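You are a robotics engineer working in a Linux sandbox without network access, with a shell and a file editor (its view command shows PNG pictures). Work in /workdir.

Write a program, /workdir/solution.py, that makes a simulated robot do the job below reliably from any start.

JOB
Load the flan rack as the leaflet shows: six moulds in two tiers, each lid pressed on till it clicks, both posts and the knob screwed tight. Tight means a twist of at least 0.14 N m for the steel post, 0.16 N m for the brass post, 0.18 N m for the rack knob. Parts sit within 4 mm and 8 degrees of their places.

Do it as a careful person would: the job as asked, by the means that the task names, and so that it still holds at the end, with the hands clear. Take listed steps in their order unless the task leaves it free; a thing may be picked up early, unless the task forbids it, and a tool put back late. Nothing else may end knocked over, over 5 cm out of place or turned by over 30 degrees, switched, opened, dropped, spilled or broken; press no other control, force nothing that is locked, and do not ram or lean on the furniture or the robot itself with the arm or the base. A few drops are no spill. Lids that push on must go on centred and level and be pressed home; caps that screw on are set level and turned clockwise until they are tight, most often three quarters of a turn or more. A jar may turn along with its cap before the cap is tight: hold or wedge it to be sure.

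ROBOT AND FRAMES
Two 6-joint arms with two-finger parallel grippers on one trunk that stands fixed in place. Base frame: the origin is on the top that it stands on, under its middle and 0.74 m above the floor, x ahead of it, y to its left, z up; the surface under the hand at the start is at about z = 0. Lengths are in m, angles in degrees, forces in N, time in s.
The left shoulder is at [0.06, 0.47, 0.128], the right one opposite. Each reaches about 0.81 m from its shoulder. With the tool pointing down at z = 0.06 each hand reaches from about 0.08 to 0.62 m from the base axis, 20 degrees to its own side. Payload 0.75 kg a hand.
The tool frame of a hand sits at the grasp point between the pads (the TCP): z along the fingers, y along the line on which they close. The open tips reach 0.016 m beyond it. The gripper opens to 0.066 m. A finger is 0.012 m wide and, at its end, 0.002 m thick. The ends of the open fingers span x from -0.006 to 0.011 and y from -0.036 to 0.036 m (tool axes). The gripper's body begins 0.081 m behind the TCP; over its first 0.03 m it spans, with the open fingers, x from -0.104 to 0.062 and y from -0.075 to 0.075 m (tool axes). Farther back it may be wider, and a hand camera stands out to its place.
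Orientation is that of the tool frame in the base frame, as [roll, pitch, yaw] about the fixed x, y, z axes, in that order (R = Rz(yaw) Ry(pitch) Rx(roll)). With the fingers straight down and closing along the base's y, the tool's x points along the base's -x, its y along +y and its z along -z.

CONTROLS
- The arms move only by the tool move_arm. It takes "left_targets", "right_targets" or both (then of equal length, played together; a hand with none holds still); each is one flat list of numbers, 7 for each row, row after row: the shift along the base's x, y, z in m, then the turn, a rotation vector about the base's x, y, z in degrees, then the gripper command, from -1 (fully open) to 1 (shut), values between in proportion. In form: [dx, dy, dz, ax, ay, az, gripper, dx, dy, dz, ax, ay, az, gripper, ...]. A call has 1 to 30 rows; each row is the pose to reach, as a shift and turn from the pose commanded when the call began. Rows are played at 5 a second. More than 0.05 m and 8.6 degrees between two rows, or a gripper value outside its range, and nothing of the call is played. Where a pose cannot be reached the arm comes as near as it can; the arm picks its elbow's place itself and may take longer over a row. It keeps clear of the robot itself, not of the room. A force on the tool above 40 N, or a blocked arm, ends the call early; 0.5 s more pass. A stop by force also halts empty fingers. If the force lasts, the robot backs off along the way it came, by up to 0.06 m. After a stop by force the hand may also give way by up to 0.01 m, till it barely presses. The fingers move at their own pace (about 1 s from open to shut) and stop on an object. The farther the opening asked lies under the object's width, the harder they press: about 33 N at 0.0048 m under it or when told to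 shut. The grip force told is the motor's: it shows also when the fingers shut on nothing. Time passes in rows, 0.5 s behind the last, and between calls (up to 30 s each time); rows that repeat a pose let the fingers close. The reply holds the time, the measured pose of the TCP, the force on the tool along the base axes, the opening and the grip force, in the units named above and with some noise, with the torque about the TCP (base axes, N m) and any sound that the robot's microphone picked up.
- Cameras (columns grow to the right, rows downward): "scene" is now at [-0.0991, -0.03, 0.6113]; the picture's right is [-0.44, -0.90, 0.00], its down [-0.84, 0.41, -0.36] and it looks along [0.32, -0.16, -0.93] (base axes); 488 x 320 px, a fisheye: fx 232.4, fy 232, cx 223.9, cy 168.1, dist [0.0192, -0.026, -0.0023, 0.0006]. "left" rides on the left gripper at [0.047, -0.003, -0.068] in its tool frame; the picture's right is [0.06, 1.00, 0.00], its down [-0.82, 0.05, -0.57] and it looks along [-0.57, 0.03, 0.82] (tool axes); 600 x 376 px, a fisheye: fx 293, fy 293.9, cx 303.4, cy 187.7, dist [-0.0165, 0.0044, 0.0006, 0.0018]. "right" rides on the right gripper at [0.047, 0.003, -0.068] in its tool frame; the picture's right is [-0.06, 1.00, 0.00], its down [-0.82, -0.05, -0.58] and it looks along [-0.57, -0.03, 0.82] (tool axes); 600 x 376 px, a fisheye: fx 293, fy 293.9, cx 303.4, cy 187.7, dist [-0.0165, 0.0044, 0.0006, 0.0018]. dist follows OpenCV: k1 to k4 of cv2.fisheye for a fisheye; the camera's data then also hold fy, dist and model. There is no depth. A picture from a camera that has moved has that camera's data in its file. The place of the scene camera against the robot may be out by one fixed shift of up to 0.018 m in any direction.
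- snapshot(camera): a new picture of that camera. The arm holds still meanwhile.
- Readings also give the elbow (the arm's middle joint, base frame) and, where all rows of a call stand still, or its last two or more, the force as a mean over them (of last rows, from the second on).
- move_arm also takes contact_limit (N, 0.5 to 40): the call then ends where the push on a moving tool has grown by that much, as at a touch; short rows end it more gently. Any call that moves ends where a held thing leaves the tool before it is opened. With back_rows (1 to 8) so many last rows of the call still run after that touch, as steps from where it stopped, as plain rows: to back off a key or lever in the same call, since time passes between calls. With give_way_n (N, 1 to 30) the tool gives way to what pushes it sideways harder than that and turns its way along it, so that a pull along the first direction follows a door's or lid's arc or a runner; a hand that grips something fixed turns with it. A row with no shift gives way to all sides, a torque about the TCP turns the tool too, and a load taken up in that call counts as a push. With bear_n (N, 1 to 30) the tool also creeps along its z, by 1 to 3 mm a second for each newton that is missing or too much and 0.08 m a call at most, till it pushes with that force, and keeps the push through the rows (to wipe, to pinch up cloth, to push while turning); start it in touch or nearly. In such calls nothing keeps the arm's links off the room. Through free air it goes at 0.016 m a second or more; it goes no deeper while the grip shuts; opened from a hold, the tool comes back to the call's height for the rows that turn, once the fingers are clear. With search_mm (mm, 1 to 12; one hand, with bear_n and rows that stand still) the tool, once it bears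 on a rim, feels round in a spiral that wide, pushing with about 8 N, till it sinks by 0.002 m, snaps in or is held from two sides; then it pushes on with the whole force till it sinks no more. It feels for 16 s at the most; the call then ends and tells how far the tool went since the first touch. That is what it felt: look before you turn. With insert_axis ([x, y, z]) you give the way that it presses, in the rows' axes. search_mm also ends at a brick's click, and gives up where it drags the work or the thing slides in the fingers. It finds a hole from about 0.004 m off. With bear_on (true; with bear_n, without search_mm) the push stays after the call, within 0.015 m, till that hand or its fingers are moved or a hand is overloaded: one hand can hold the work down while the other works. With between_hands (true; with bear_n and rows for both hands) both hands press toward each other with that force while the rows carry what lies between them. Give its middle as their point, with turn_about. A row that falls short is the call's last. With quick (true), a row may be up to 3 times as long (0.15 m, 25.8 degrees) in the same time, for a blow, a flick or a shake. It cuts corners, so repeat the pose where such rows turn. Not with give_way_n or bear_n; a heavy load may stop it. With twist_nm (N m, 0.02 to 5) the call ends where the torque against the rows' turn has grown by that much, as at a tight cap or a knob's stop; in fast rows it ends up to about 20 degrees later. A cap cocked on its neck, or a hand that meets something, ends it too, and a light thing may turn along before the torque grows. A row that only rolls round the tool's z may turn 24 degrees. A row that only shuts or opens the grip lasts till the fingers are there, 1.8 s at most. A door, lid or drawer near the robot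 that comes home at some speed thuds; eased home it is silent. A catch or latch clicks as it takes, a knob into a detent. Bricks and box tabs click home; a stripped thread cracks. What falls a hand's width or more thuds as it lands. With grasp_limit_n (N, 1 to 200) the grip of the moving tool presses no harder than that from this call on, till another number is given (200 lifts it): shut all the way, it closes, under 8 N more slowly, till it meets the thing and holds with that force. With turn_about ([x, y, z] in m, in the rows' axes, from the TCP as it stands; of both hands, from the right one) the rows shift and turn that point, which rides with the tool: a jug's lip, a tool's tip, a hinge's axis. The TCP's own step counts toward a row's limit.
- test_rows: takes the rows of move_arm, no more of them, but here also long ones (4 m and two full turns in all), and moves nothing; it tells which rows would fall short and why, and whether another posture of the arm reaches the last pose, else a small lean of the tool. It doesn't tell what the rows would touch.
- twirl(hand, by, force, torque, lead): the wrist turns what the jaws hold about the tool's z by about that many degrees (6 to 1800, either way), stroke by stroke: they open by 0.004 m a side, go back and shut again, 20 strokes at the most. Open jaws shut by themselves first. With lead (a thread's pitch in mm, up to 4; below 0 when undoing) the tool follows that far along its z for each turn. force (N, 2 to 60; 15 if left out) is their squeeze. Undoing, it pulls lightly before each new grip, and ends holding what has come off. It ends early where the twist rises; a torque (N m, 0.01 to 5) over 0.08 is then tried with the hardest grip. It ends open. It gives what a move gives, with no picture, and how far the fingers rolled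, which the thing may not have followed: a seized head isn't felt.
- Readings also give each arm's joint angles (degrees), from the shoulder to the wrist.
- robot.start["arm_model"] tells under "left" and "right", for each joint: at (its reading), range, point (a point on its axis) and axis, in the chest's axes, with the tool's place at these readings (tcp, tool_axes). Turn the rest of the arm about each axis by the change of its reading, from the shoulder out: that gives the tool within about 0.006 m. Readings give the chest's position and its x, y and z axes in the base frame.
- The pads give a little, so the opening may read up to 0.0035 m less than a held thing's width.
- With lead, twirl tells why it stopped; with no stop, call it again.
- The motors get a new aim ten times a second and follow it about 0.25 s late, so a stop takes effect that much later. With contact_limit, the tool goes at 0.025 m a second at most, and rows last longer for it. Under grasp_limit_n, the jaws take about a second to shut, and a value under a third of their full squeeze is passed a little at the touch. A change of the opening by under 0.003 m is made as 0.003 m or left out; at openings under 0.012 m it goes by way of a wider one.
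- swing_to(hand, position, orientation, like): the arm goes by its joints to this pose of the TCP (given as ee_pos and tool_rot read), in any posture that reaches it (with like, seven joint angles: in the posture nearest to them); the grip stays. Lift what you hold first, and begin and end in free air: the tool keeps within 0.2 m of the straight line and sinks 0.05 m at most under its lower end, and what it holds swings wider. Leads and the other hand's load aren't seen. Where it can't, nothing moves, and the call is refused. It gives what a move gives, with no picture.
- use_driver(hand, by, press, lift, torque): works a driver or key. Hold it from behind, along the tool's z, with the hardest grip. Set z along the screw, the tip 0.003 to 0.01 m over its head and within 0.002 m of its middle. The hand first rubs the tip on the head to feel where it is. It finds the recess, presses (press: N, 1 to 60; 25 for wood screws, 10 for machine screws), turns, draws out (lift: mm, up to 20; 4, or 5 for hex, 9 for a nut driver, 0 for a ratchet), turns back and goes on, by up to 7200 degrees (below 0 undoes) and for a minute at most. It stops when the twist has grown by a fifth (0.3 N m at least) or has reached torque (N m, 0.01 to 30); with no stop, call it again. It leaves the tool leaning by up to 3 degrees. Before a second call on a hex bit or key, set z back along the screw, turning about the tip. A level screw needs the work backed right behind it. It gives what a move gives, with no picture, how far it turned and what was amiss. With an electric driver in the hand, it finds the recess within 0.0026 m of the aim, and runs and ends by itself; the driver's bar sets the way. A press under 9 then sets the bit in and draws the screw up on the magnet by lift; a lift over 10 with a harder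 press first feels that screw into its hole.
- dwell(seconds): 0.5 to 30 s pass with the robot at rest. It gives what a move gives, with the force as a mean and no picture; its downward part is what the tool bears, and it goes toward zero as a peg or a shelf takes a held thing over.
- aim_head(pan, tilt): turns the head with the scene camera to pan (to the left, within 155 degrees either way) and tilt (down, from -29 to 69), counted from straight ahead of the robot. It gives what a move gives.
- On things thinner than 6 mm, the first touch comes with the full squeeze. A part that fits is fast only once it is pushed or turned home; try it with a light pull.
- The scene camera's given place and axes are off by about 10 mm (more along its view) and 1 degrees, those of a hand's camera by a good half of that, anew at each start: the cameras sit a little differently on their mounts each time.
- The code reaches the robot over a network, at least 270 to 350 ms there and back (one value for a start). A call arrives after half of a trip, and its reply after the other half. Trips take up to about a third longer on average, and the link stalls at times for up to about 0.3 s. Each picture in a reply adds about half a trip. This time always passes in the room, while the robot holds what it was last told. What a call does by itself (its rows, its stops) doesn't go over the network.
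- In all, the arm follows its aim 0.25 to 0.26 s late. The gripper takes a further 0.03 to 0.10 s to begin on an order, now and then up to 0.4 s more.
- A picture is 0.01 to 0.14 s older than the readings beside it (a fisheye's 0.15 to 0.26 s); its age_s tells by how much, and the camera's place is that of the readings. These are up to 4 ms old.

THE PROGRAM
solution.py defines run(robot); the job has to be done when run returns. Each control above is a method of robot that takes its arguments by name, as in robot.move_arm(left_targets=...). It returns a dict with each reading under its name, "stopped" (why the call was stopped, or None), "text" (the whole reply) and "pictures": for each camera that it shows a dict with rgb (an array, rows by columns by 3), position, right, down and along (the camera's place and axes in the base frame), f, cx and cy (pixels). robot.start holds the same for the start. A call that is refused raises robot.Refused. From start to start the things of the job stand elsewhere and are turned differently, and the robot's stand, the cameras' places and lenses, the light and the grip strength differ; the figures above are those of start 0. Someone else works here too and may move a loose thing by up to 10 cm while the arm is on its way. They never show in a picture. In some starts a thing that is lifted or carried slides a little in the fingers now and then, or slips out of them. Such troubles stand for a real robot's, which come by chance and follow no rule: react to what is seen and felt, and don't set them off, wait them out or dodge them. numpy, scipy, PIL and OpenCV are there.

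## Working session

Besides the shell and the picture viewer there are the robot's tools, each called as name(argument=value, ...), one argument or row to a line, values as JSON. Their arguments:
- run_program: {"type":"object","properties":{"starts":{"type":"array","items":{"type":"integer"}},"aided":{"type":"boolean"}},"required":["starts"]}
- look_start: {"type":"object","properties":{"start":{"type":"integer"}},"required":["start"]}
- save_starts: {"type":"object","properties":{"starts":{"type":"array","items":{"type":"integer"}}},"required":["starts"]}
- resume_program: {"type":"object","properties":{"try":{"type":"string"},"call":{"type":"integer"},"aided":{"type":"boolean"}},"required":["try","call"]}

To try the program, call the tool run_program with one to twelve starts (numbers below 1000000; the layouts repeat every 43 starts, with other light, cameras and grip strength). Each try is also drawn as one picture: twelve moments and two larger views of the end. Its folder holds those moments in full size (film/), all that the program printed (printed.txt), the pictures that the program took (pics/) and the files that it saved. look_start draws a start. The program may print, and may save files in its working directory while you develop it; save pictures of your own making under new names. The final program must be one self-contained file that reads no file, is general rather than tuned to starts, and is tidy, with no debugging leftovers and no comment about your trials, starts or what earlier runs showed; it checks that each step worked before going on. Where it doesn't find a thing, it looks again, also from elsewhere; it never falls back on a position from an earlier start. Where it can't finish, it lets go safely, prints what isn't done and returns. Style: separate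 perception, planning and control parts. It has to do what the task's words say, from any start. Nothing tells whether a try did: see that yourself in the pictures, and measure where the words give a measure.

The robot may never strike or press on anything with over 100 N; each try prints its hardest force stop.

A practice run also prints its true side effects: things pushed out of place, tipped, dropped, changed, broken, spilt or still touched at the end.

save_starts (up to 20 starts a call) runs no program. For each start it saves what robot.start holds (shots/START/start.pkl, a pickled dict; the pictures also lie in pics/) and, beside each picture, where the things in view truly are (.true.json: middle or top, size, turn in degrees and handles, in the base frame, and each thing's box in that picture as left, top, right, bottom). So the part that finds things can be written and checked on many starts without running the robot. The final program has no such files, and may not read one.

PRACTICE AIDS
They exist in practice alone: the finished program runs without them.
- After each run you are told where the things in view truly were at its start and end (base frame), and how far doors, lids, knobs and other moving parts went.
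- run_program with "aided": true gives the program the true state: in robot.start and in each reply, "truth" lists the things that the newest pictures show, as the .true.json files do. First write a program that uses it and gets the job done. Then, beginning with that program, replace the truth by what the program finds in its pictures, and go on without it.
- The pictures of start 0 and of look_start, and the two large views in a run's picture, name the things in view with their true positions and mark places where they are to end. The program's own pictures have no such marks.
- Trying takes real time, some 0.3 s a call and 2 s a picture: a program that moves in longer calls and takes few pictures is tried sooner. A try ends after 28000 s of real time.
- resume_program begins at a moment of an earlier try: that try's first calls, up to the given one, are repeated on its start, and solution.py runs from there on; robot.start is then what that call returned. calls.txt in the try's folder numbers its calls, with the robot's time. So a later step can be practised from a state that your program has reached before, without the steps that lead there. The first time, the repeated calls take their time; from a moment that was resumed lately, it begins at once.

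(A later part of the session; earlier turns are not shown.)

```bash
cd /workdir; cat src/c_parts.py
```

```text
# ======================================================================================
# Perception: the parts (each in its own frame, with the origin in the middle of its foot)
# ======================================================================================
PLATE_RADIUS = 90 * MM
RING_CIRCLE, HOLE_CIRCLE = 56 * MM, 70 * MM
BASE_TOP = 14 * MM
SHEET = 2 * MM
HUB_TOP = 14 * MM
STEEL_BODY, BRASS_BODY, STUD = 68 * MM, 57 * MM, 24 * MM
MOULD_TOP = 42 * MM
TRAY_FLOOR = 6 * MM
FULL_GAP = 66 * MM
TRUNK_RADIUS, MOUNT_RADIUS = 50 * MM, 110 * MM


def arc(radius, height, eye, low=-np.inf, high=np.inf, channel='colour', sign=1, strength=0.03,
        count=48, centre=(0, 0)):
    """That part of a circle whose outside faces the eye by between low and high."""
    edges = circle_edges(radius, height, channel, sign, strength, count, centre)
    faces = facing(edges, eye)
    return only(edges, (faces > low) & (faces < high))


def flanks(bottom, top, eye, count=12):
    """The two outlines of an upright cylinder or cone; its bottom and top are each a radius and a height."""
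    spread = np.arccos(min(bottom[0] / np.hypot(eye[0], eye[1]), 1.0))
    sides = heading(np.arctan2(eye[1], eye[0]) + np.array([spread, -spread]))
    return [line_edges(bottom[0] * side + bottom[1] * UP, top[0] * side + top[1] * UP, side, 'colour', 1, 0.025,
                       count) for side in sides]


def ring_centres(top):
    return RING_CIRCLE * heading(np.arange(3) * 120 * DEG) + top * UP


def ring_edges(top, eye):
    walls = ((23.1, 0, -np.inf, -0.1, -1), (24.5, 6.8, -np.inf, -0.1, 1),
             (26, 0, 0.3, np.inf, 1), (26, 6.8, 0.3, np.inf, -1))
    return [arc(radius * MM, top + height * MM, eye, low, high, 'shade', sign, 0.03, 40, centre)
            for centre in ring_centres(top) for radius, height, low, high, sign in walls]


def hub_edges(eye):
    return [arc(11 * MM, HUB_TOP, eye, strength=0.02, count=36),
            arc(3.5 * MM, HUB_TOP, eye, count=24)]


def base_edges(eye):
    return [arc(PLATE_RADIUS, BASE_TOP, eye, channel='warm', strength=0.02, count=120)
            ] + ring_edges(BASE_TOP, eye)


def ringed_edges(eye):
    return [arc(PLATE_RADIUS, SHEET, eye, count=120)] + ring_edges(SHEET, eye)


def shelf_edges(eye):
    holes = [arc(3.8 * MM, SHEET, eye, count=10, centre=radius * MM * way)
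             for radius in (40, 57.8, 75.9) for way in heading(np.array([60, 180, 300]) * DEG)]
    return ringed_edges(eye) + hub_edges(eye) + holes


def hubbed_edges(eye):
    return [arc(PLATE_RADIUS, SHEET, eye, count=120)] + hub_edges(eye)


def cover_edges(eye):
    holes = [arc(4.2 * MM, SHEET, eye, low=0, channel='warm', sign=-1, strength=0.04, count=12, centre=centre)
             for centre in HOLE_CIRCLE * heading(np.arange(12) * 30 * DEG)]
    return [arc(PLATE_RADIUS, SHEET, eye, channel='warm', strength=0.04, count=120)] + hub_edges(eye) + holes


def mould_edges(eye):
    return [arc(26.5 * MM, MOULD_TOP, eye, channel='yellow', sign=-1, strength=0.04, count=72)]


def close_mould_edges(eye):
    return [arc(26.4 * MM, MOULD_TOP, eye, low=-0.3, channel='yellow', sign=-1, strength=0.04, count=72),
            arc(26.8 * MM, MOULD_TOP, eye, high=0.1, strength=0.02, count=72),
            arc(24.7 * MM, 35.8 * MM, eye, high=-0.2, channel='shade', strength=0.015, count=72),
            arc(22 * MM, 0, eye, low=0.3)]


def lid_edges(eye):
    return [arc(29.8 * MM, 6 * MM, eye, high=0, channel='red', sign=-1, count=72),
            arc(29.8 * MM, 0, eye, low=0.02, channel='red', sign=-1, count=72),
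            arc(8.6 * MM, 20.7 * MM, eye, channel='shade', sign=0, strength=0.02, count=30)]


def close_lid_edges(eye):
    return [arc(29.8 * MM, 6 * MM, eye, channel='red', sign=-1, count=72),
            arc(8.2 * MM, 21 * MM, eye, channel='shade', strength=0.012, count=30)]


def post_edges(radius, body, eye):
    shoulder = arc(radius, body, eye, count=40)
    stud = [(np.eye(4), 3 * MM, body, body + STUD)]
    return ([only(shoulder, ~behind(eye, shoulder.points, stud)), arc(radius, 0, eye, low=0.15, count=30),
             arc(3 * MM, body + STUD - MM, eye, high=-0.1, count=20)]
            + flanks((radius, 0), (radius, body), eye, 20) + flanks((3 * MM, body), (3 * MM, body + STUD), eye, 10))


def knob_edges(eye):
    return [arc(16.4 * MM, 25 * MM, eye, high=-0.05, channel='shade', count=60),
            arc(16.65 * MM, 15.4 * MM, eye, low=0.08, strength=0.02, count=60)]


def side_edges(sections, eye):
    """The outline of a part that lies on its side; each of its sections is a cylinder or a cone."""
    edges = []
    for bottom, top in sections:
        edges += flanks(bottom, top, eye, int((top[1] - bottom[1]) / (1.8 * MM)))
        for (radius, height), outward in ((bottom, -1), (top, 1)):
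            in_view = (eye[2] - height) * outward > 0.25 * np.hypot(eye[0], eye[1])
            edges.append(arc(radius, height, eye, low=-np.inf if in_view else 0, count=int(1.8 * radius / MM)))
    return edges


def lies(frame):
    return tilt_of(frame) > 45 * DEG


def at_rest(frame, slight):
    """The frame of a part at rest: upright, if its tilt is slight. If it lies, its y is level."""
    if lies(frame):
        return pose(frame[:3, 3], rot(np.arctan2(frame[1, 2], frame[0, 2]) * UP) @ rot([0, tilt_of(frame), 0]))
    return frame if tilt_of(frame) > slight else upright(frame[:3, 3], yaw_of(frame))


class Kind:
    """A sort of part. Sizes are given in mm and degrees.

    solids are its cylinders (radius, from, to) and period the turn after which it looks the same.
    edges(eye) lists what shows of it, and held_edges(eye) what it is found by in the fingers.
    It is gripped where it is width wide, with the finger tips at the height tips, with squeeze N
    and the hand leaning by lean at most. It first meets its seat at the height entry over it, and
    sinks to the height rest; the next part sits on it at the height bears. twist is the torque
    in N m at which it is tight, if it is screwed on; drag is how far it is turned along when
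    the part on it is tightened. If it can fall over, it then lies tilted by prone; sections
    (radius and height at the bottom, and at the top) give the outline that it then shows.
    """

    def __init__(self, name, solids, edges, held_edges=None, period=0, width=0, tips=0, squeeze=0, lean=0,
                 entry=0, rest=0, bears=0, twist=0, drag=0, prone=0, sections=()):
        self.name, self.squeeze, self.twist = name, squeeze, twist
        self.edges, self.held_edges = edges, held_edges or edges
        self.side_edges = partial(side_edges, np.reshape(sections, (-1, 2, 2)) * MM)
        self.solids = [tuple(size * MM for size in solid) for solid in solids]
        self.width, self.tips, self.entry, self.rest, self.bears = np.array([width, tips, entry, rest, bears]) * MM
        self.period, self.lean, self.drag, self.prone = np.array([period, lean, drag, prone]) * DEG
        self.radius, self.height = max(solid[0] for solid in self.solids), self.solids[-1][2]
        self.opening = min(self.width + 18 * MM, FULL_GAP)
        self.clear = self.height - self.tips + 8 * MM

    def outline(self, frame):
        """The edges that show of it in this pose, however it is turned about its own axis."""
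        return self.side_edges if lies(frame) else self.held_edges if self.period else self.edges


RINGED = Kind('ringed plate', [(90, 0, 2)], ringed_edges, period=120)
BASE = Kind('base', [(90, 0, 14), (3, 14, 26)], base_edges, period=120, bears=14)
SHELF = Kind('shelf', [(90, 0, 2), (11, 2, 14)], shelf_edges, hubbed_edges, period=120,
             width=22, tips=4, squeeze=30, lean=32, entry=24, bears=14, drag=1.5)
COVER = Kind('cover', [(90, 0, 2), (11, 2, 14)], cover_edges, hubbed_edges, period=30,
             width=22, tips=4, squeeze=30, lean=32, entry=24, bears=14, drag=7.5)
MOULD = Kind('mould', [(24, 0, 20), (27, 20, 42)], mould_edges, close_mould_edges,
             width=51, tips=22, squeeze=15, lean=16, entry=7, bears=36.8,
             prone=84, sections=[(22, 0, 26.6, 42)])
LID = Kind('lid', [(30, 0, 7), (8.7, 7, 21)], lid_edges, close_lid_edges,
           width=16, tips=9.5, squeeze=25, lean=16, entry=5, rest=2)
STEEL = Kind('steel post', [(9.5, 0, 68), (3, 68, 92)], partial(post_edges, 9.17 * MM, STEEL_BODY),
             width=19, tips=48, squeeze=40, lean=12, entry=12, rest=4.5, bears=68, twist=0.14, prone=90)
BRASS = Kind('brass post', [(9.5, 0, 57), (3, 57, 81)], partial(post_edges, 9.28 * MM, BRASS_BODY),
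             width=19, tips=36, squeeze=40, lean=12, entry=10, rest=4, bears=57, twist=0.16, prone=90)
KNOB = Kind('knob', [(11, 0, 15), (16.7, 15, 27)], knob_edges,
            width=33, tips=13, squeeze=20, lean=16, entry=10, rest=6.3, twist=0.18,
            prone=70, sections=[(11, 0, 11, 13), (16.6, 15, 16.4, 25)])
POSTS = (BRASS, STEEL)
STOCK = {COVER: 1, SHELF: 1, MOULD: 6, LID: 6, BRASS: 1, KNOB: 1, STEEL: 1}


class Thing:
    """A part, where it was last seen, and its home: the place on the table to which it can go back.

    It is staged once one hand has put it ready for the other.
    """

    def __init__(self, of_kind, at):
        self.kind, self.pose, self.home, self.staged = of_kind, at, at, False

    @property
    def position(self):
        return self.pose[:3, 3]

    @property
    def extent(self):
        """The points under and over its middle that are as low and as high as it reaches."""
        half, tilt = self.kind.height / 2, tilt_of(self.pose)
        return apply(self.pose, half * UP) + np.outer([-1, 1], UP) * (half * np.cos(tilt) + self.kind.radius * np.sin(tilt))

    @property
    def is_lying_post(self):
        return self.kind in POSTS and lies(self.pose)

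    @property
    def clear(self):
        """How far over the place where they grip it the fingers pass freely."""
        return self.kind.radius + 22 * MM if lies(self.pose) else self.kind.clear

    def solids(self):
        return [(self.pose,) + solid for solid in self.kind.solids]


class Rack:
    """The base and the parts that have been put on it, in their order."""

    def __init__(self, base):
        self.base, self.parts, self.level = base, [base], base.position[2]

    def level_pose(self):
        return upright([*self.base.position[:2], self.level], yaw_of(self.base.pose))

    def move_to(self, base_pose):
        for part in self.parts[1:]:
            part.pose = base_pose @ inverse(self.base.pose) @ part.pose
        self.base.pose = base_pose

    def bears(self, thing):
        return flat_distance(thing.position, self.base.position) < PLATE_RADIUS

    def tier(self):
        """The uppermost plate and what stands on it, in the base's frame."""
        tier = self.parts[max(k for k, part in enumerate(self.parts) if part.kind.period):]
        return [Thing(part.kind, inverse(self.base.pose) @ part.pose) for part in tier]

    def open_mould(self):
        """The first mould without a lid, while the lids of a tier are put on."""
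        return self.parts[-3]

    def seat(self, kind):
        """Where the next part belongs, in the base's frame. Of the free rings the farthest comes first."""
        tier = self.tier()
        if kind is MOULD:
            rings = [tier[0].pose @ pose(centre) for centre in ring_centres(tier[0].kind.solids[0][2])]
            free = [ring for ring in rings if all(flat_distance(ring[:3, 3], part.position) > 20 * MM for part in tier)]
            return max(free, key=lambda ring: (self.base.pose @ ring)[0, 3])
        under = tier[-3] if kind is LID else tier[0] if kind.twist else next(p for p in tier if p.kind.twist)
        return upright(under.position + under.kind.bears * UP, kind.drag)

    def edges(self, eye):
        """The edges that show of the uppermost tier, in the base's frame."""
        tier, groups = self.tier(), {}
        for part in tier:
            others = solids_of(other for other in tier[1:] if other is not part)
            for edges in part.kind.edges(apply(inverse(part.pose), eye)):
                points, turn = apply(part.pose, edges.points), part.pose[:3, :3].T
                rows = np.hstack([points, edges.along @ turn, edges.outward @ turn])
                groups.setdefault(edges[3:], []).append(rows[~behind(eye, points, others)])
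        return [Edges(*np.split(np.vstack(rows), 3, axis=1), *look) for look, rows in groups.items()]


def solids_of(things):
    return [solid for thing in things for solid in thing.solids()]


def behind(eye, points, solids, margin=1.2 * MM):
    """Which points have one of the cylinders between them and the eye."""
    hidden = np.zeros(len(points), bool)
    for frame, radius, low, high in solids:
        start = apply(inverse(frame), eye)
        sight = apply(inverse(frame), points) - start
        crossings = (np.array([[low], [high]]) - start[2]) / np.where(sight[:, 2] == 0, 1e-9, sight[:, 2])
        enter, leave = np.clip(np.sort(crossings, axis=0), 0, 0.998)
        nearest = np.clip(-sight[:, :2] @ start[:2] / ((sight[:, :2] ** 2).sum(1) + 1e-12), enter, leave)
        miss = np.linalg.norm(start[:2] + nearest[:, None] * sight[:, :2], axis=1)
        hidden |= (leave > enter) & (miss < radius + margin)
    return hidden


# ======================================================================================
# Perception: the robot's own fingers
# ======================================================================================
TIP = np.array([2.5, 0, 16]) * MM


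def finger_corners(gap, side, heights):
    """The four corners of a finger's cross-section, at these heights over its tip (tool frame)."""
    front, back = -1.42 * MM - 0.36 * heights, 8.53 * MM + 0.192 * heights
    inner, outer = gap / 2 + 0.1 * heights, gap / 2 + 1.68 * MM + 0.46 * heights
    return np.array([np.c_[x, side * y, TIP[2] - heights]
                     for x, y in ((front, inner), (back, inner), (back, outer), (front, outer))])


def finger_edges(gap):
    edges = []
    for side in (1, -1):
        front, back, outer, _ = finger_corners(gap, side, np.array([0, 25, 40]) * MM)
        edges += [line_edges(back[0], front[0], [0, -side, 0], 'light', 1, 0.04, 10, 0.2),
                  line_edges(front[0], front[2], [0, -side, 0], 'light', 1, 0.04, 20, 0.06),
                  line_edges(outer[0], outer[1], [1, side, 0], 'light', 1, 0.04, 16, 0.06)]
    return edges


def hide_fingers(picture, tool, gap):
    mask = np.zeros(picture.hidden.shape, np.uint8)
    for side in (1, -1):
        outline = picture.project(apply(tool, finger_corners(gap, side, np.arange(0, 73, 8) * MM)))
        for k in range(outline.shape[1] - 1):
            hull = cv2.convexHull(outline[:, k:k + 2].reshape(-1, 2).round().astype(np.int32))
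            cv2.fillConvexPoly(mask, hull, 1)
    picture.hidden = cv2.dilate(mask, np.ones((9, 9), np.uint8)).astype(np.float32)


def locate_fingers(picture, tool):
    picture.hidden[:] = 0
    edges = finger_edges(picture.gap)
    points, outward = (np.vstack([e[field] for e in edges]) for field in (0, 2))
    steps = np.arange(-15, 15.1, 1.5) * MM
    shifts = np.stack(np.meshgrid(steps, steps, steps), -1).reshape(-1, 1, 3)
    outside, inside = (picture.sample(picture.channel('shade'),
                                      picture.project(apply(tool, points + shifts + side * outward)))
                       for side in (1.2 * MM, -1.2 * MM))
    best = shifts[np.clip(outside - inside, -1, 1).sum(1).argmax(), 0]
    return fit_edges(picture, lambda eye: edges, tool @ pose(best),
                     sigmas(10 * MM, 10 * MM, 0.7 * DEG, 0.7 * DEG), (6, 4, 2, 2))


def finger_mount(pictures, kin, offsets):
    """The camera's pose in the frame of the fingers, from a picture that shows them well."""
    best, mount = 0.5, None
    for picture in pictures:
        fit = locate_fingers(picture, kin.forward(picture.joints + offsets))
        if fit.support > best:
            best, mount = fit.support, inverse(fit.pose) @ picture.pose
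        if best > 0.93:
            break
    if mount is None:
        raise Trouble('the fingers do not show')
    return mount
```

```bash
cd /workdir; cat src/d_search.py
```

```text
# ======================================================================================
# Perception: locating a part whose place is roughly known
# ======================================================================================
def edge_contrast(picture, edges, frames):
    """For each of many trial frames, how much of an edge shows at each model point (0 to 1)."""
    local = inverse(picture.pose) @ frames
    at = picture.pixels(edges.points @ local[:, :3, :3].transpose(0, 2, 1) + local[:, None, :3, 3])
    middle = local[len(local) // 2]
    along, outward = (picture.pixels(apply(middle, edges.points + 1e-4 * way))
                      - picture.pixels(apply(middle, edges.points)) for way in (edges.along, edges.outward))
    normal = along[:, ::-1] * [1, -1] / (np.linalg.norm(along, axis=1)[:, None] + 1e-12)
    normal *= np.where((outward * normal).sum(1) < 0, -1.5, 1.5)[:, None]
    image = picture.softened(edges.channel)
    outside, inside = picture.sample(image, at + normal), picture.sample(image, at - normal)
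    slope = (outside - inside) / 3
    if edges.channel == 'colour':
        slope = np.linalg.norm(slope, axis=-1) / ((outside + inside).mean(-1) / 2 + 10)
    slope = slope * edges.sign if edges.sign else np.abs(slope)
    return np.tanh(np.maximum(slope, 0) / (2 * edges.strength)) * picture.shows(at)


def frame_scores(picture, model, frames, blockers=()):
    """How well the model's edges show in each of the trial frames, which lie near the middle one."""
    middle, eye = frames[len(frames) // 2], picture.pose[:3, 3]
    scores = np.zeros(len(frames))
    for edges in model(apply(inverse(middle), eye)):
        edges = only(edges, ~behind(eye, apply(middle, edges.points), blockers))
        if len(edges.points):
            scores += edge_contrast(picture, edges, frames).sum(1)
    return scores


def best_frame(picture, model, frames, blockers=()):
    return frames[frame_scores(picture, model, frames, blockers).argmax()]


def shifted_frames(frame, *ranges):
    """The frame at every point of a grid of shifts along the base's axes."""
    shifts = np.stack(np.meshgrid(*ranges, indexing='ij'), -1).reshape(-1, 3)
    frames = np.tile(frame, (len(shifts), 1, 1))
    frames[:, :3, 3] += shifts
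    return frames


def locate(picture, model, guess, sigma, blockers=(), reaches=(4, 3, 2, 2)):
    eye = picture.pose[:3, 3]
    return fit_edges(picture, model, guess, sigma, reaches, lambda points: behind(eye, points, blockers))


def best_fit(fits):
    return max(fits, key=lambda fit: fit.support)


def fullest_fit(fits):
    """The best of fits that differ in how much of the part they have in view."""
    return max(fits, key=lambda fit: fit.support * fit.matches)


def with_pattern(picture, kind, frame, sigma, blockers=(), reaches=(4, 3, 2, 2)):
    """Locate a plate whose middle is known, turning it so that its rings and holes lie on those in the picture."""
    guesses = []
    for middle in span(kind.period / 2, 15 * DEG)[1:]:
        frames = np.array([turned(frame, middle + yaw) for yaw in span(7.5 * DEG, 0.75 * DEG)])
        scores = frame_scores(picture, kind.edges, frames, blockers)
        guesses.append((scores.max() - scores.mean(), frames[scores.argmax()]))
    guesses.sort(key=lambda guess: -guess[0])
    fit = best_fit(locate(picture, kind.edges, guess, sigma, blockers, reaches) for _, guess in guesses[:2])
    turn = yaw_of(inverse(frame) @ fit.pose)
    return fit._replace(pose=turned(fit.pose, wrap(turn, kind.period) - turn))


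def sight(picture, kind, guess, blockers=(), tilt=0.4 * DEG):
    """Locate a part that stands or lies within a few millimetres of the guess."""
    flat, model = span(6 * MM, MM), kind.outline(guess)
    guess = best_frame(picture, model, shifted_frames(guess, flat, flat, span(4.5 * MM, 1.5 * MM)), blockers)
    sigma = sigmas(3 * MM, 2 * MM, tilt, 3 * DEG if kind.period or lies(guess) else 1e-6)
    if kind.period:
        return with_pattern(picture, kind, guess, sigma, blockers)
    return locate(picture, model, guess, sigma, blockers)


def fallen_poses(kind, place):
    """The ways in which a dropped part comes to rest on this place: on its side, propped up, or on top of others."""
    def resting(tilt, way):
        turn, foot = rot(way * UP) @ rot([0, tilt, 0]), kind.solids[0][0] * np.sin(tilt)
        return pose(place + foot * UP - turn[:, 2] * [1, 1, 0] * kind.height / 2, turn)

    if kind.prone:
        return [resting(kind.prone, way) for way in np.arange(0, 360, 4) * DEG]
    return ([resting(tilt * DEG, way) for tilt in range(4, 29, 4) for way in np.arange(0, 2 * np.pi, 4.5 / tilt)]
            + [upright(place + height * UP) for height in np.arange(0, 50, 4) * MM])


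def search_fallen(picture, kind, place, blockers=()):
    """Locate a part that has fallen near this place on the ground."""
    def likeliest(frame):
        frames = shifted_frames(frame, flat, flat, [0])
        scores = frame_scores(picture, kind.outline(frame), frames, blockers)
        return scores.max(), frames[scores.argmax()]

    flat, sigma = span(42 * MM, 2 * MM), sigmas(3 * MM, (3 if kind.prone else 10) * MM, 4 * DEG, 3 * DEG)
    guesses = [max(map(likeliest, alike), key=lambda guess: guess[0])[1]
               for alike in np.array_split(fallen_poses(kind, place), 24)]
    fit = fullest_fit(locate(picture, kind.outline(guess), guess, sigma, blockers, (6, 4, 3, 2, 2)) for guess in guesses)
    return with_pattern(picture, kind, fit.pose, sigmas(MM, MM, DEG, 3 * DEG), blockers) if kind.period else fit


def slipped_holds(hold, tips):
    """The hold slid along the pads by every small amount, and tipped between them by each of these angles."""
    slips = np.array(list(product(span(10 * MM, MM), span(12 * MM, MM), tips)))
    pads = TIP - [0, 0, 6 * MM]
    changes = np.tile(np.eye(4), (len(slips), 1, 1))
    changes[:, :3, :3] = Rotation.from_rotvec(slips[:, 2:] * [0, 1, 0]).as_matrix()
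    changes[:, :3, 3] = pads - changes[:, :3, :3] @ pads + slips[:, [0, 0, 1]] * [1, 0, 1]
    return changes @ hold


def sight_held(picture, kind, tool, hold):
    """Locate a part in the fingers. That it has slid, tipped or turned is believed only if it shows clearly."""
    def refined(guess, reaches):
        return locate(picture, kind.held_edges, guess, sigmas(2 * MM, 2 * MM, 2 * DEG), reaches=reaches)

    fit = refined(tool @ hold, (6, 4, 3, 2, 2))
    guesses = [best_frame(picture, kind.held_edges, tool @ slipped_holds(hold, middle + span(3 * DEG, 1.5 * DEG)))
               for middle in span(15 * DEG, 7.5 * DEG)]
    slipped = best_fit(refined(guess, (4, 3, 2, 2)) for guess in guesses)
    if slipped.support > fit.support + (0.12 if fit.support > 0.5 else 0):
        fit = slipped
    return with_pattern(picture, kind, fit.pose, sigmas(MM, MM, 0.5 * DEG, 3 * DEG)) if kind.period else fit


def sight_seated_mould(picture, guess, blockers):
    """Locate a mould in its ring by its rim; where that is faint, by all that shows of it."""
    fits = [locate(picture, edges, guess, sigmas(2 * MM, 0.3 * MM, 0.1 * DEG), blockers, (8, 4, 3, 2, 2))
            for edges in (MOULD.edges, MOULD.held_edges)]
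    return fits[0] if fits[0].support > 0.45 else best_fit(fits)


def sight_rack(picture, rack, blockers=(), guess=None):
    """Locate the base by all that shows of the rack."""
    guess, flat = rack.level_pose() if guess is None else guess, span(9.6 * MM, 1.2 * MM)
    guess = best_frame(picture, rack.edges, shifted_frames(guess, flat, flat, [0]), blockers)
    return locate(picture, rack.edges, guess, sigmas(4 * MM, 3 * MM, 0.5 * DEG, 3 * DEG), blockers, (8, 4, 3, 2, 2))


def search_rack(picture, rack, blockers):
    """Locate the base of a rack that may have been pushed aside and turned."""
    fit = sight_rack(picture, rack, blockers)
    if fit.support > 0.6:
        return fit
    flat = span(0.11, 3 * MM)
    guess = best_frame(picture, rack.edges, shifted_frames(rack.level_pose(), flat, flat, [0]))
    guess = best_frame(picture, rack.edges, np.array([turned(guess, yaw) for yaw in span(58 * DEG, 2 * DEG)]))
    return best_fit([fit, sight_rack(picture, rack, blockers, guess)])


# ======================================================================================
# Perception: searching the table
# ======================================================================================
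class Grid:
    """Places on the table, rows along x and columns along y."""

    STEP = 2 * MM

    def __init__(self, low, high):
        xs, ys = (np.arange(a, b, self.STEP) for a, b in zip(low[:2], high))
        self.points = np.stack(np.meshgrid(xs, ys, [0.0], indexing='ij'), -1)[:, :, 0]
        self.shape = self.points.shape[:2]

    def distances(self, centre):
        return np.hypot(self.points[..., 0] - centre[0], self.points[..., 1] - centre[1])

    def view(self, picture, channel, height):
        """The picture redrawn on the level plane at this height, and where it shows that plane."""
        pixels, eye = picture.project(self.points + height * UP), picture.pose[:3, 3]
        steep = self.distances(eye) < 1.7 * (eye[2] - height)
        return picture.sample(picture.channel(channel), pixels), picture.shows(pixels) & steep

    def shifted(self, padded, offset):
        """The values of a map that reaches beyond the grid, at this offset from each of the grid's places."""
        row, column = (np.subtract(padded.shape, self.shape) // 2 + np.round(offset[:2] / self.STEP)).astype(int)
        return padded[row:row + self.shape[0], column:column + self.shape[1]]


TABLE = Grid((-0.1, -0.7), (0.72, 0.7))

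# From above, each part shows discs (heights, radii in mm) that differ from what lies around them
# in one of the ways listed. A flan is yellow, or else bleached by a highlight. A place that has
# less of the look than least is not taken for the part.
Look = namedtuple('Look', 'contrasts heights inside outside least', defaults=[0.35])
LOOKS = {
    RINGED: Look({'yellow': -0.15}, [5], 80, 100),
    BASE: Look({'yellow': -0.15}, [14], 80, 100),
    SHELF: Look({'yellow': -0.15}, [2], 80, 100),
    COVER: Look({'warm': -0.6}, [2], 80, 100),
    MOULD: Look({'yellow': 0.3, 'shade': 0.5}, [41], 20, 32, 0.37),
    LID: Look({'red': 0.6}, [5], 24, 36),
    KNOB: Look({'lively': -0.8}, [22], 10, 24),
    STEEL: Look({'yellow': -0.12}, [69], 4, 16, 0.62),
    BRASS: Look({'yellow': 0.25}, [12, 32, 52], 3, 17, 0.62),
}
# A part that is not clearly seen standing is looked for lying, and then less strictly.
LYING_POST = Look({}, [], 0, 0, 0.36)
SECOND_LOOKS = [(MOULD, Look({'yellow': -0.12}, [35], 11, 38, 0.5))] + [
    (kind, look) for kind in POSTS for look in (LYING_POST, LOOKS[kind]._replace(least=0.35))]


def steepness(picture, places):
    """How much a picture counts for these places on the table: the more steeply it looks down on them, the more."""
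    eye = picture.pose[:3, 3]
    return (1 + (np.linalg.norm(places[..., :2] - eye[:2], axis=-1) / eye[2]) ** 2) ** -2


def likeness(pictures, look, grid, level=TRAY_FLOOR / 2):
    """For each place, how much of this look it has (up to 1)."""
    total, weight = np.zeros((2,) + grid.shape, np.float32)
    pad = int(look.outside * MM / grid.STEP) + 2

    def samples(image, angle):
        """The padded image inside and outside the disc, on two opposite sides."""
        return [grid.shifted(image, radius * MM * heading(angle + half))
                for half in (0, np.pi) for radius in (look.inside, look.outside)]

    def excess(image, angle):
        a, beside_a, b, beside_b = samples(image, angle)
        return np.minimum(a - beside_a, b - beside_b)

    for picture, height in product(pictures, look.heights):
        views = [grid.view(picture, channel, level + height * MM) for channel in look.contrasts]
        images = [np.pad(cv2.GaussianBlur(values, (0, 0), 1.1) / contrast, pad)
                  for (values, _), contrast in zip(views, look.contrasts.values())]
        seen, steep = np.pad(views[0][1], pad), steepness(picture, grid.points)
        for angle in np.arange(8) * np.pi / 8:
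            counts = steep * np.all(samples(seen, angle), axis=0)
            total += counts * np.tanh(np.max([excess(image, angle) for image in images], axis=0))
            weight += counts
    return total / (weight + 1.5 * len(look.heights))


def peaks(score, grid, spacing, count, least):
    """The best places on a score map, at least spacing apart."""
    score, found = score.copy(), []
    while len(found) < count and score.max() > least:
        found.append(grid.points[np.unravel_index(score.argmax(), grid.shape)])
        score[grid.distances(found[-1]) < spacing] = least
    return found


def likeliest_place(picture, kind, near, within):
    """The place near the given one that looks most like such a part, or None."""
    half = within + LOOKS[kind].outside * MM
    grid = Grid(near - half, near + half)
    places = peaks(likeness([picture], LOOKS[kind], grid, near[2]) * (grid.distances(near) < within), grid, 0, 1, 0.15)
    return places[0] + near[2] * UP if places else None


def sight_loose(picture, thing, within, blockers, tilt):
    """Locate a loose part that may have moved by so much since it was seen; if at all, it may also have fallen."""
    kind, guess = thing.kind, thing.pose
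    if tilt_of(guess) > DEG:
        tilt = max(tilt, 2 * DEG)
    elif within:
        place = likeliest_place(picture, kind, thing.position, within)
        guess = guess if place is None else upright(place, yaw_of(guess))
    fit = sight(picture, kind, guess, blockers, tilt)
    if within and kind not in POSTS and (fit.support < 0.5 or lies(guess)):
        fallen = search_fallen(picture, kind, thing.extent[0], blockers)
        if fallen.support > max(fit.support + 0.1, 0.45) and fallen.matches > 30:
            return fallen
    return fit


def bar_points(kind):
    """Pairs of points on a lying post's body and off it, about the body's middle.

    The first index is on or off, and the second tells the two flanks, or the two ends, apart.
    """
    half = kind.bears / 2 / MM
    sides = np.array([[(-3, 4.5, z), (-3, 11, z)] for z in np.linspace(5 - half, half - 5, 7)])
    ends = np.array([[(-3, y, half - 4), (-3, 1.4 * y, half + 4)] for y in (-4.5, 4.5)])
    return np.transpose([np.vstack([sides, ends]), np.vstack([sides * [1, -1, 1], ends * [1, 1, -1]])], (2, 0, 1, 3)) * MM


def bar_contrast(kind, on, off):
    """How much like a post's body the yellowness at its pairs of points is (up to 1)."""
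    return np.tanh((on - off) / (1.5 * LOOKS[kind].contrasts['yellow'])).min(0)


def likeliest_bar(pictures, kind, grid, weights):
    """Where on the grid a post most likely lies, as x, y and z of its body's middle, its tilt and its heading."""
    total, count, height = 0, 0, 16 * MM
    for picture in pictures:
        yellow, seen = grid.view(picture, 'yellow', height)
        counts = seen * steepness(picture, grid.points)
        total, count = total + counts * yellow, count + counts
    plan = np.pad((total / np.where(count > 0, count, np.nan)).astype(np.float32), 25, constant_values=np.nan)
    ways, scores = np.arange(30) * 6 * DEG, []
    for way in ways:
        offsets = bar_points(kind) @ Rotation.from_euler('yz', [np.pi / 2, way]).as_matrix().T
        yellows = np.apply_along_axis(partial(grid.shifted, plan), 3, offsets)
        scores.append(np.nan_to_num(bar_contrast(kind, *yellows)).mean(0) * weights)
    way, row, column = np.unravel_index(np.argmax(scores), np.shape(scores))
    return np.r_[grid.points[row, column, :2], height - 3 * MM, np.pi / 2, ways[way]]


def bar_scores(pictures, kind, bars):
    """How well a post's body shows at each of these trial places, which lie near the middle one."""
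    turns = Rotation.from_euler('yz', bars[:, 3:]).as_matrix()
    points = np.einsum('bij,ospj->ospbi', turns, bar_points(kind)) + bars[:, :3]
    total, count = 0, 1
    for picture in pictures:
        pixels = picture.project(points)
        counts = picture.shows(pixels[..., len(bars) // 2, :]).all((0, 1)) * steepness(picture, bars[0])
        total += counts @ bar_contrast(kind, *picture.sample(picture.softened('yellow'), pixels))
        count += counts.sum()
    return total / count


def stud_shows(picture, kind, frame):
    """How far a thin grey bar shows where the stud of a lying post belongs; below 0 if that place looks bare."""
    eye = picture.pose[:3, 3]
    side = np.cross(frame[:3, 2], eye - frame[:3, 3])
    axis = apply(frame, np.linspace(kind.bears + 5 * MM, kind.height - 3 * MM, 10)[:, None] * UP)
    across = np.r_[8, -8, span(2.5, 1.25)][:, None, None] * MM * side / np.linalg.norm(side)
    pixels = picture.project(axis + across)
    yellows = picture.sample(picture.softened('yellow'), pixels)
    seen = picture.shows(pixels).all(0) & ~behind(eye, axis, [(frame, *kind.solids[0])])
    return (np.tanh(np.maximum(yellows[:2].min(0) - yellows[2:].min(0), 0) / 0.1) - 0.5) @ seen


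def search_lying_post(pictures, kind, grid, weights=1):
    """Locate a post that lies on the table, by its colour: its shiny outline does not show reliably."""
    bar = likeliest_bar(pictures, kind, grid, weights)
    steps = np.array(list(product((-1, 0, 1), repeat=5))) * [3 * MM, 3 * MM, 4 * MM, 6 * DEG, 4 * DEG]
    for size in (1, 1, 1, 1, 0.5, 0.5, 0.5, 0.25, 0.25, 0.12):
        bars = bar + size * steps
        scores = bar_scores(pictures, kind, bars) - 0.01 * ((bars[:, 3] - np.pi / 2) / (15 * DEG)) ** 2
        bar = bars[scores.argmax()]
    middle = pose(bar[:3], Rotation.from_euler('yz', bar[3:]).as_matrix())
    ways = [middle @ pose((0, 0, 0), rot([turn, 0, 0])) @ pose(-kind.bears / 2 * UP) for turn in (0, np.pi)]
    frame = max(ways, key=lambda way: sum(stud_shows(picture, kind, way) for picture in pictures))
    sunk = kind.radius - min(apply(frame, np.outer([0, kind.bears], UP))[:, 2])
    return Fit(raised(frame, max(sunk, 0)), scores.max(), None, None)


def sight_plate(picture, kind, near):
    """Locate a plate from a rough place, with a camera whose tilt may be off."""
    def rim(eye):
        return kind.edges(eye)[:1]

    def found_from(place):
        guess = best_frame(picture, rim, shifted_frames(upright(place), *[span(12 * MM, 2 * MM)] * 3))
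        guess = locate(picture, rim, guess, sigmas(10 * MM, 10 * MM, 4 * DEG), reaches=(8, 6, 4, 3)).pose
        return with_pattern(picture, kind, guess, sigmas(10 * MM, 10 * MM, 4 * DEG, 4 * DEG), reaches=(6, 4, 3, 2, 2))

    likeliest = likeliest_place(picture, kind, near, 0.07)
    fit = found_from(near if likeliest is None else likeliest)
    return fit if fit.support > 0.6 else best_fit([fit, found_from(near)])


def best_sighting(pictures, place, sighting):
    """The best fit that sighting(picture) gives in those pictures that show most around the place."""
    around = place + 70 * MM * heading(np.arange(24) * 15 * DEG)
    pictures = sorted(pictures, key=lambda picture: flat_distance(picture.pose[:3, 3], place)
                      - picture.shows(picture.project(around)).mean())
    return fullest_fit(map(sighting, pictures[:3]))


def find_plates(pictures):
    """Rough places of the base and the shelf: the two ringed plates, the base nearer the middle."""
    fits, around = [], 50 * MM * heading(np.arange(12) * 30 * DEG)
    for picture in pictures:
        for place in peaks(likeness([picture], LOOKS[RINGED], TABLE), TABLE, 0.15, 3, 0.35):
            is_blue = np.median(picture.sample(picture.channel('warm'), picture.project(place + around))) < -0.15
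            if not is_blue:
                fits.append(sight_plate(picture, RINGED, place + TRAY_FLOOR * UP))
    places = []
    for fit in sorted(fits, key=lambda fit: -fit.support):
        if fit.support > 0.5 and all(flat_distance(fit.pose[:3, 3], place) > 0.15 for place in places):
            places.append(fit.pose[:3, 3] * [1, 1, 0])
    if len(places) < 2:
        raise Trouble('the base and the shelf are not both in view')
    return sorted(places[:2], key=lambda place: abs(place[1]))


def hide_things(pictures, things):
    around = heading(np.arange(24) * 15 * DEG)
    for picture, (frame, radius, low, high) in product(pictures, solids_of(things)):
        rims = np.vstack([(radius + 3 * MM) * around + height * UP for height in (low, high)])
        hull = cv2.convexHull(picture.project(apply(frame, rims)).round().astype(np.int32))
        cv2.fillConvexPoly(picture.hidden, hull, 1)


def depth_in(mask):
    return cv2.distanceTransform(mask.astype(np.uint8), cv2.DIST_L2, 5) * Grid.STEP


def grown(mask, distance):
    """The mask widened by this distance; narrowed if it is negative."""
    return depth_in(~mask) <= distance if distance > 0 else depth_in(mask) > -distance


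class Ground:
    """What covers the table: bare wood, trays, or something foreign that has to be kept clear of."""

    def __init__(self, pictures, things):
        seen_by, floor_by, tray_by = np.zeros((3,) + TABLE.shape)
        for camera in {picture.camera for picture in pictures}:
            views = [(*TABLE.view(picture, 'yellow', 3 * MM), TABLE.view(picture, 'red', 3 * MM)[0])
                     for picture in pictures if picture.camera == camera]
            colours = np.vstack([np.c_[yellow[seen], red[seen]] for yellow, seen, red in views])
            wood = np.median(colours[(colours[:, 0] > 0.38) & (colours[:, 1] > 0.14)], axis=0)
            for yellow, seen, red in views:
                floor = seen & (cv2.blur(yellow, (3, 3)) > wood[0] - 0.2)
                seen_by += seen
                floor_by += floor
                tray_by += floor & (cv2.blur(red, (3, 3)) < wood[1] - 0.17)
        floor = floor_by > 0.4 * seen_by
        tray = floor & (tray_by > 0.5 * floor_by)
        covered = [TABLE.distances(thing.position) < thing.kind.radius + 10 * MM for thing in things]
        labels = cv2.connectedComponents(grown(np.any([floor] + covered, axis=0), -6 * MM).astype(np.uint8))[1]
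        self.table = grown(grown(labels == 1 + np.bincount(labels.ravel())[1:].argmax(), 31 * MM), -25 * MM)
        self.tray = grown(grown(tray, -4 * MM), 4 * MM) & self.table
        self.wood = floor & self.table & ~tray
        self.foreign = grown(grown((seen_by > 0) & ~self.table, -10 * MM), 10 * MM)

    def level(self, place, radius):
        """The height of what a part stands on, judged by what lies around it."""
        around = np.abs(TABLE.distances(place) - radius - 15 * MM) < 5 * MM
        return TRAY_FLOOR if self.tray[around].sum() > self.wood[around].sum() else 0.0


def take_stock(pictures, known, shoulders, missed):
    """Find the ground, and roughly where those loose parts are that are not yet known.

    missed lists things that a closer look has not borne out; their places count less.
    """
    hide_things(pictures, known)
    free = TABLE.distances((0, 0)) > TRUNK_RADIUS + 20 * MM
    for shoulder in shoulders:
        free &= TABLE.distances(shoulder) > MOUNT_RADIUS
    found, ground = [], None
    for kind, look in [(kind, LOOKS[kind]) for kind in STOCK] + SECOND_LOOKS:
        if kind.twist and ground is None:
            ground = Ground(pictures, known + found)
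            free &= grown(ground.table, -12 * MM)
        count = STOCK[kind] - sum(thing.kind is kind for thing in known + found)
        if not count:
            continue
        weights = free * 0.75 ** sum(TABLE.distances(thing.extent[0]) < 35 * MM for thing in missed if thing.kind is kind)
        if look is LYING_POST:
            fit = search_lying_post(pictures, kind, TABLE, weights)
            things = [Thing(kind, fit.pose)] if fit.support > look.least else []
        else:
            things = [Thing(kind, upright(place + TRAY_FLOOR / 2 * UP)) for place in peaks(
                likeness(pictures, look, TABLE) * weights, TABLE, 1.8 * kind.radius, count, look.least)]
        for thing in things if kind.period else ():
            fit = best_sighting(pictures, thing.position, partial(sight_plate, kind=kind, near=thing.position))
            thing.pose = turned(thing.pose, yaw_of(fit.pose))
        hide_things(pictures, things)
        found += things
    for thing in found:
        if not lies(thing.pose):
            thing.pose[2, 3] = ground.level(thing.position, thing.kind.radius)
    return ground, found


# ======================================================================================
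# Perception: the errors in the arms' readings
# ======================================================================================
def solve_calibration(kin, mount, sightings, height):
    """Joint offsets and camera mount that make several sightings of one plate agree.

    A sighting is the joints' readings and the camera's pose in the plate's frame. Also gives
    the plate's pose.
    """
    first = kin.forward(sightings[0][0]) @ mount @ inverse(sightings[0][1])
    plate = upright([*first[:2, 3], height], yaw_of(first))
    aligned = []
    for q, camera in sightings:
        turn = yaw_of(kin.forward(q) @ mount @ inverse(camera)) - yaw_of(plate)
        aligned.append((q, upright((0, 0, 0), turn - wrap(turn, BASE.period)) @ camera))
    noise = sigmas(0.3 * MM, 0.3 * MM, 0.1 * DEG, 0.1 * DEG)
    prior = np.r_[np.array([0.6, 0.6, 0.6, 2, 2, 2]) * DEG, [0.2 * MM] * 3, np.array([0.15, 0.4, 0.15]) * DEG,
                  sigmas(30 * MM, MM, 1e-5, 1)]

    def misses(scaled):
        x = scaled * prior
        return np.concatenate([step_between(kin.forward(q + x[:6]) @ nudged(mount, x[6:12]),
                                            nudged(plate, x[12:]) @ camera) / noise
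                               for q, camera in aligned] + [scaled])

    result = least_squares(misses, np.zeros(18))
    if np.sqrt(np.mean(result.fun ** 2)) > 2.5:
        raise Trouble('the views of a plate do not agree')
    x = result.x * prior
    return x[:6], nudged(mount, x[6:12]), nudged(plate, x[12:])


def shoulder_errors(shoulders, sightings):
    """The turn of each arm about its shoulder that brings their sightings of the base together."""
    slopes = np.array([[*np.cross(UP, seen[:3, 3] - shoulder)[:2], 1] for shoulder, seen in zip(shoulders, sightings)])
    miss = np.r_[(sightings[1] - sightings[0])[:2, 3], wrap(yaw_of(sightings[1]) - yaw_of(sightings[0]), BASE.period)]
    noise = np.array([2 * MM, 2 * MM, 0.6 * DEG])
    system = np.vstack([slopes.T * [1, -1] / noise[:, None], np.eye(2) / (1.5 * DEG)])
    return np.linalg.lstsq(system, np.r_[miss / noise, 0, 0], rcond=None)[0]
```

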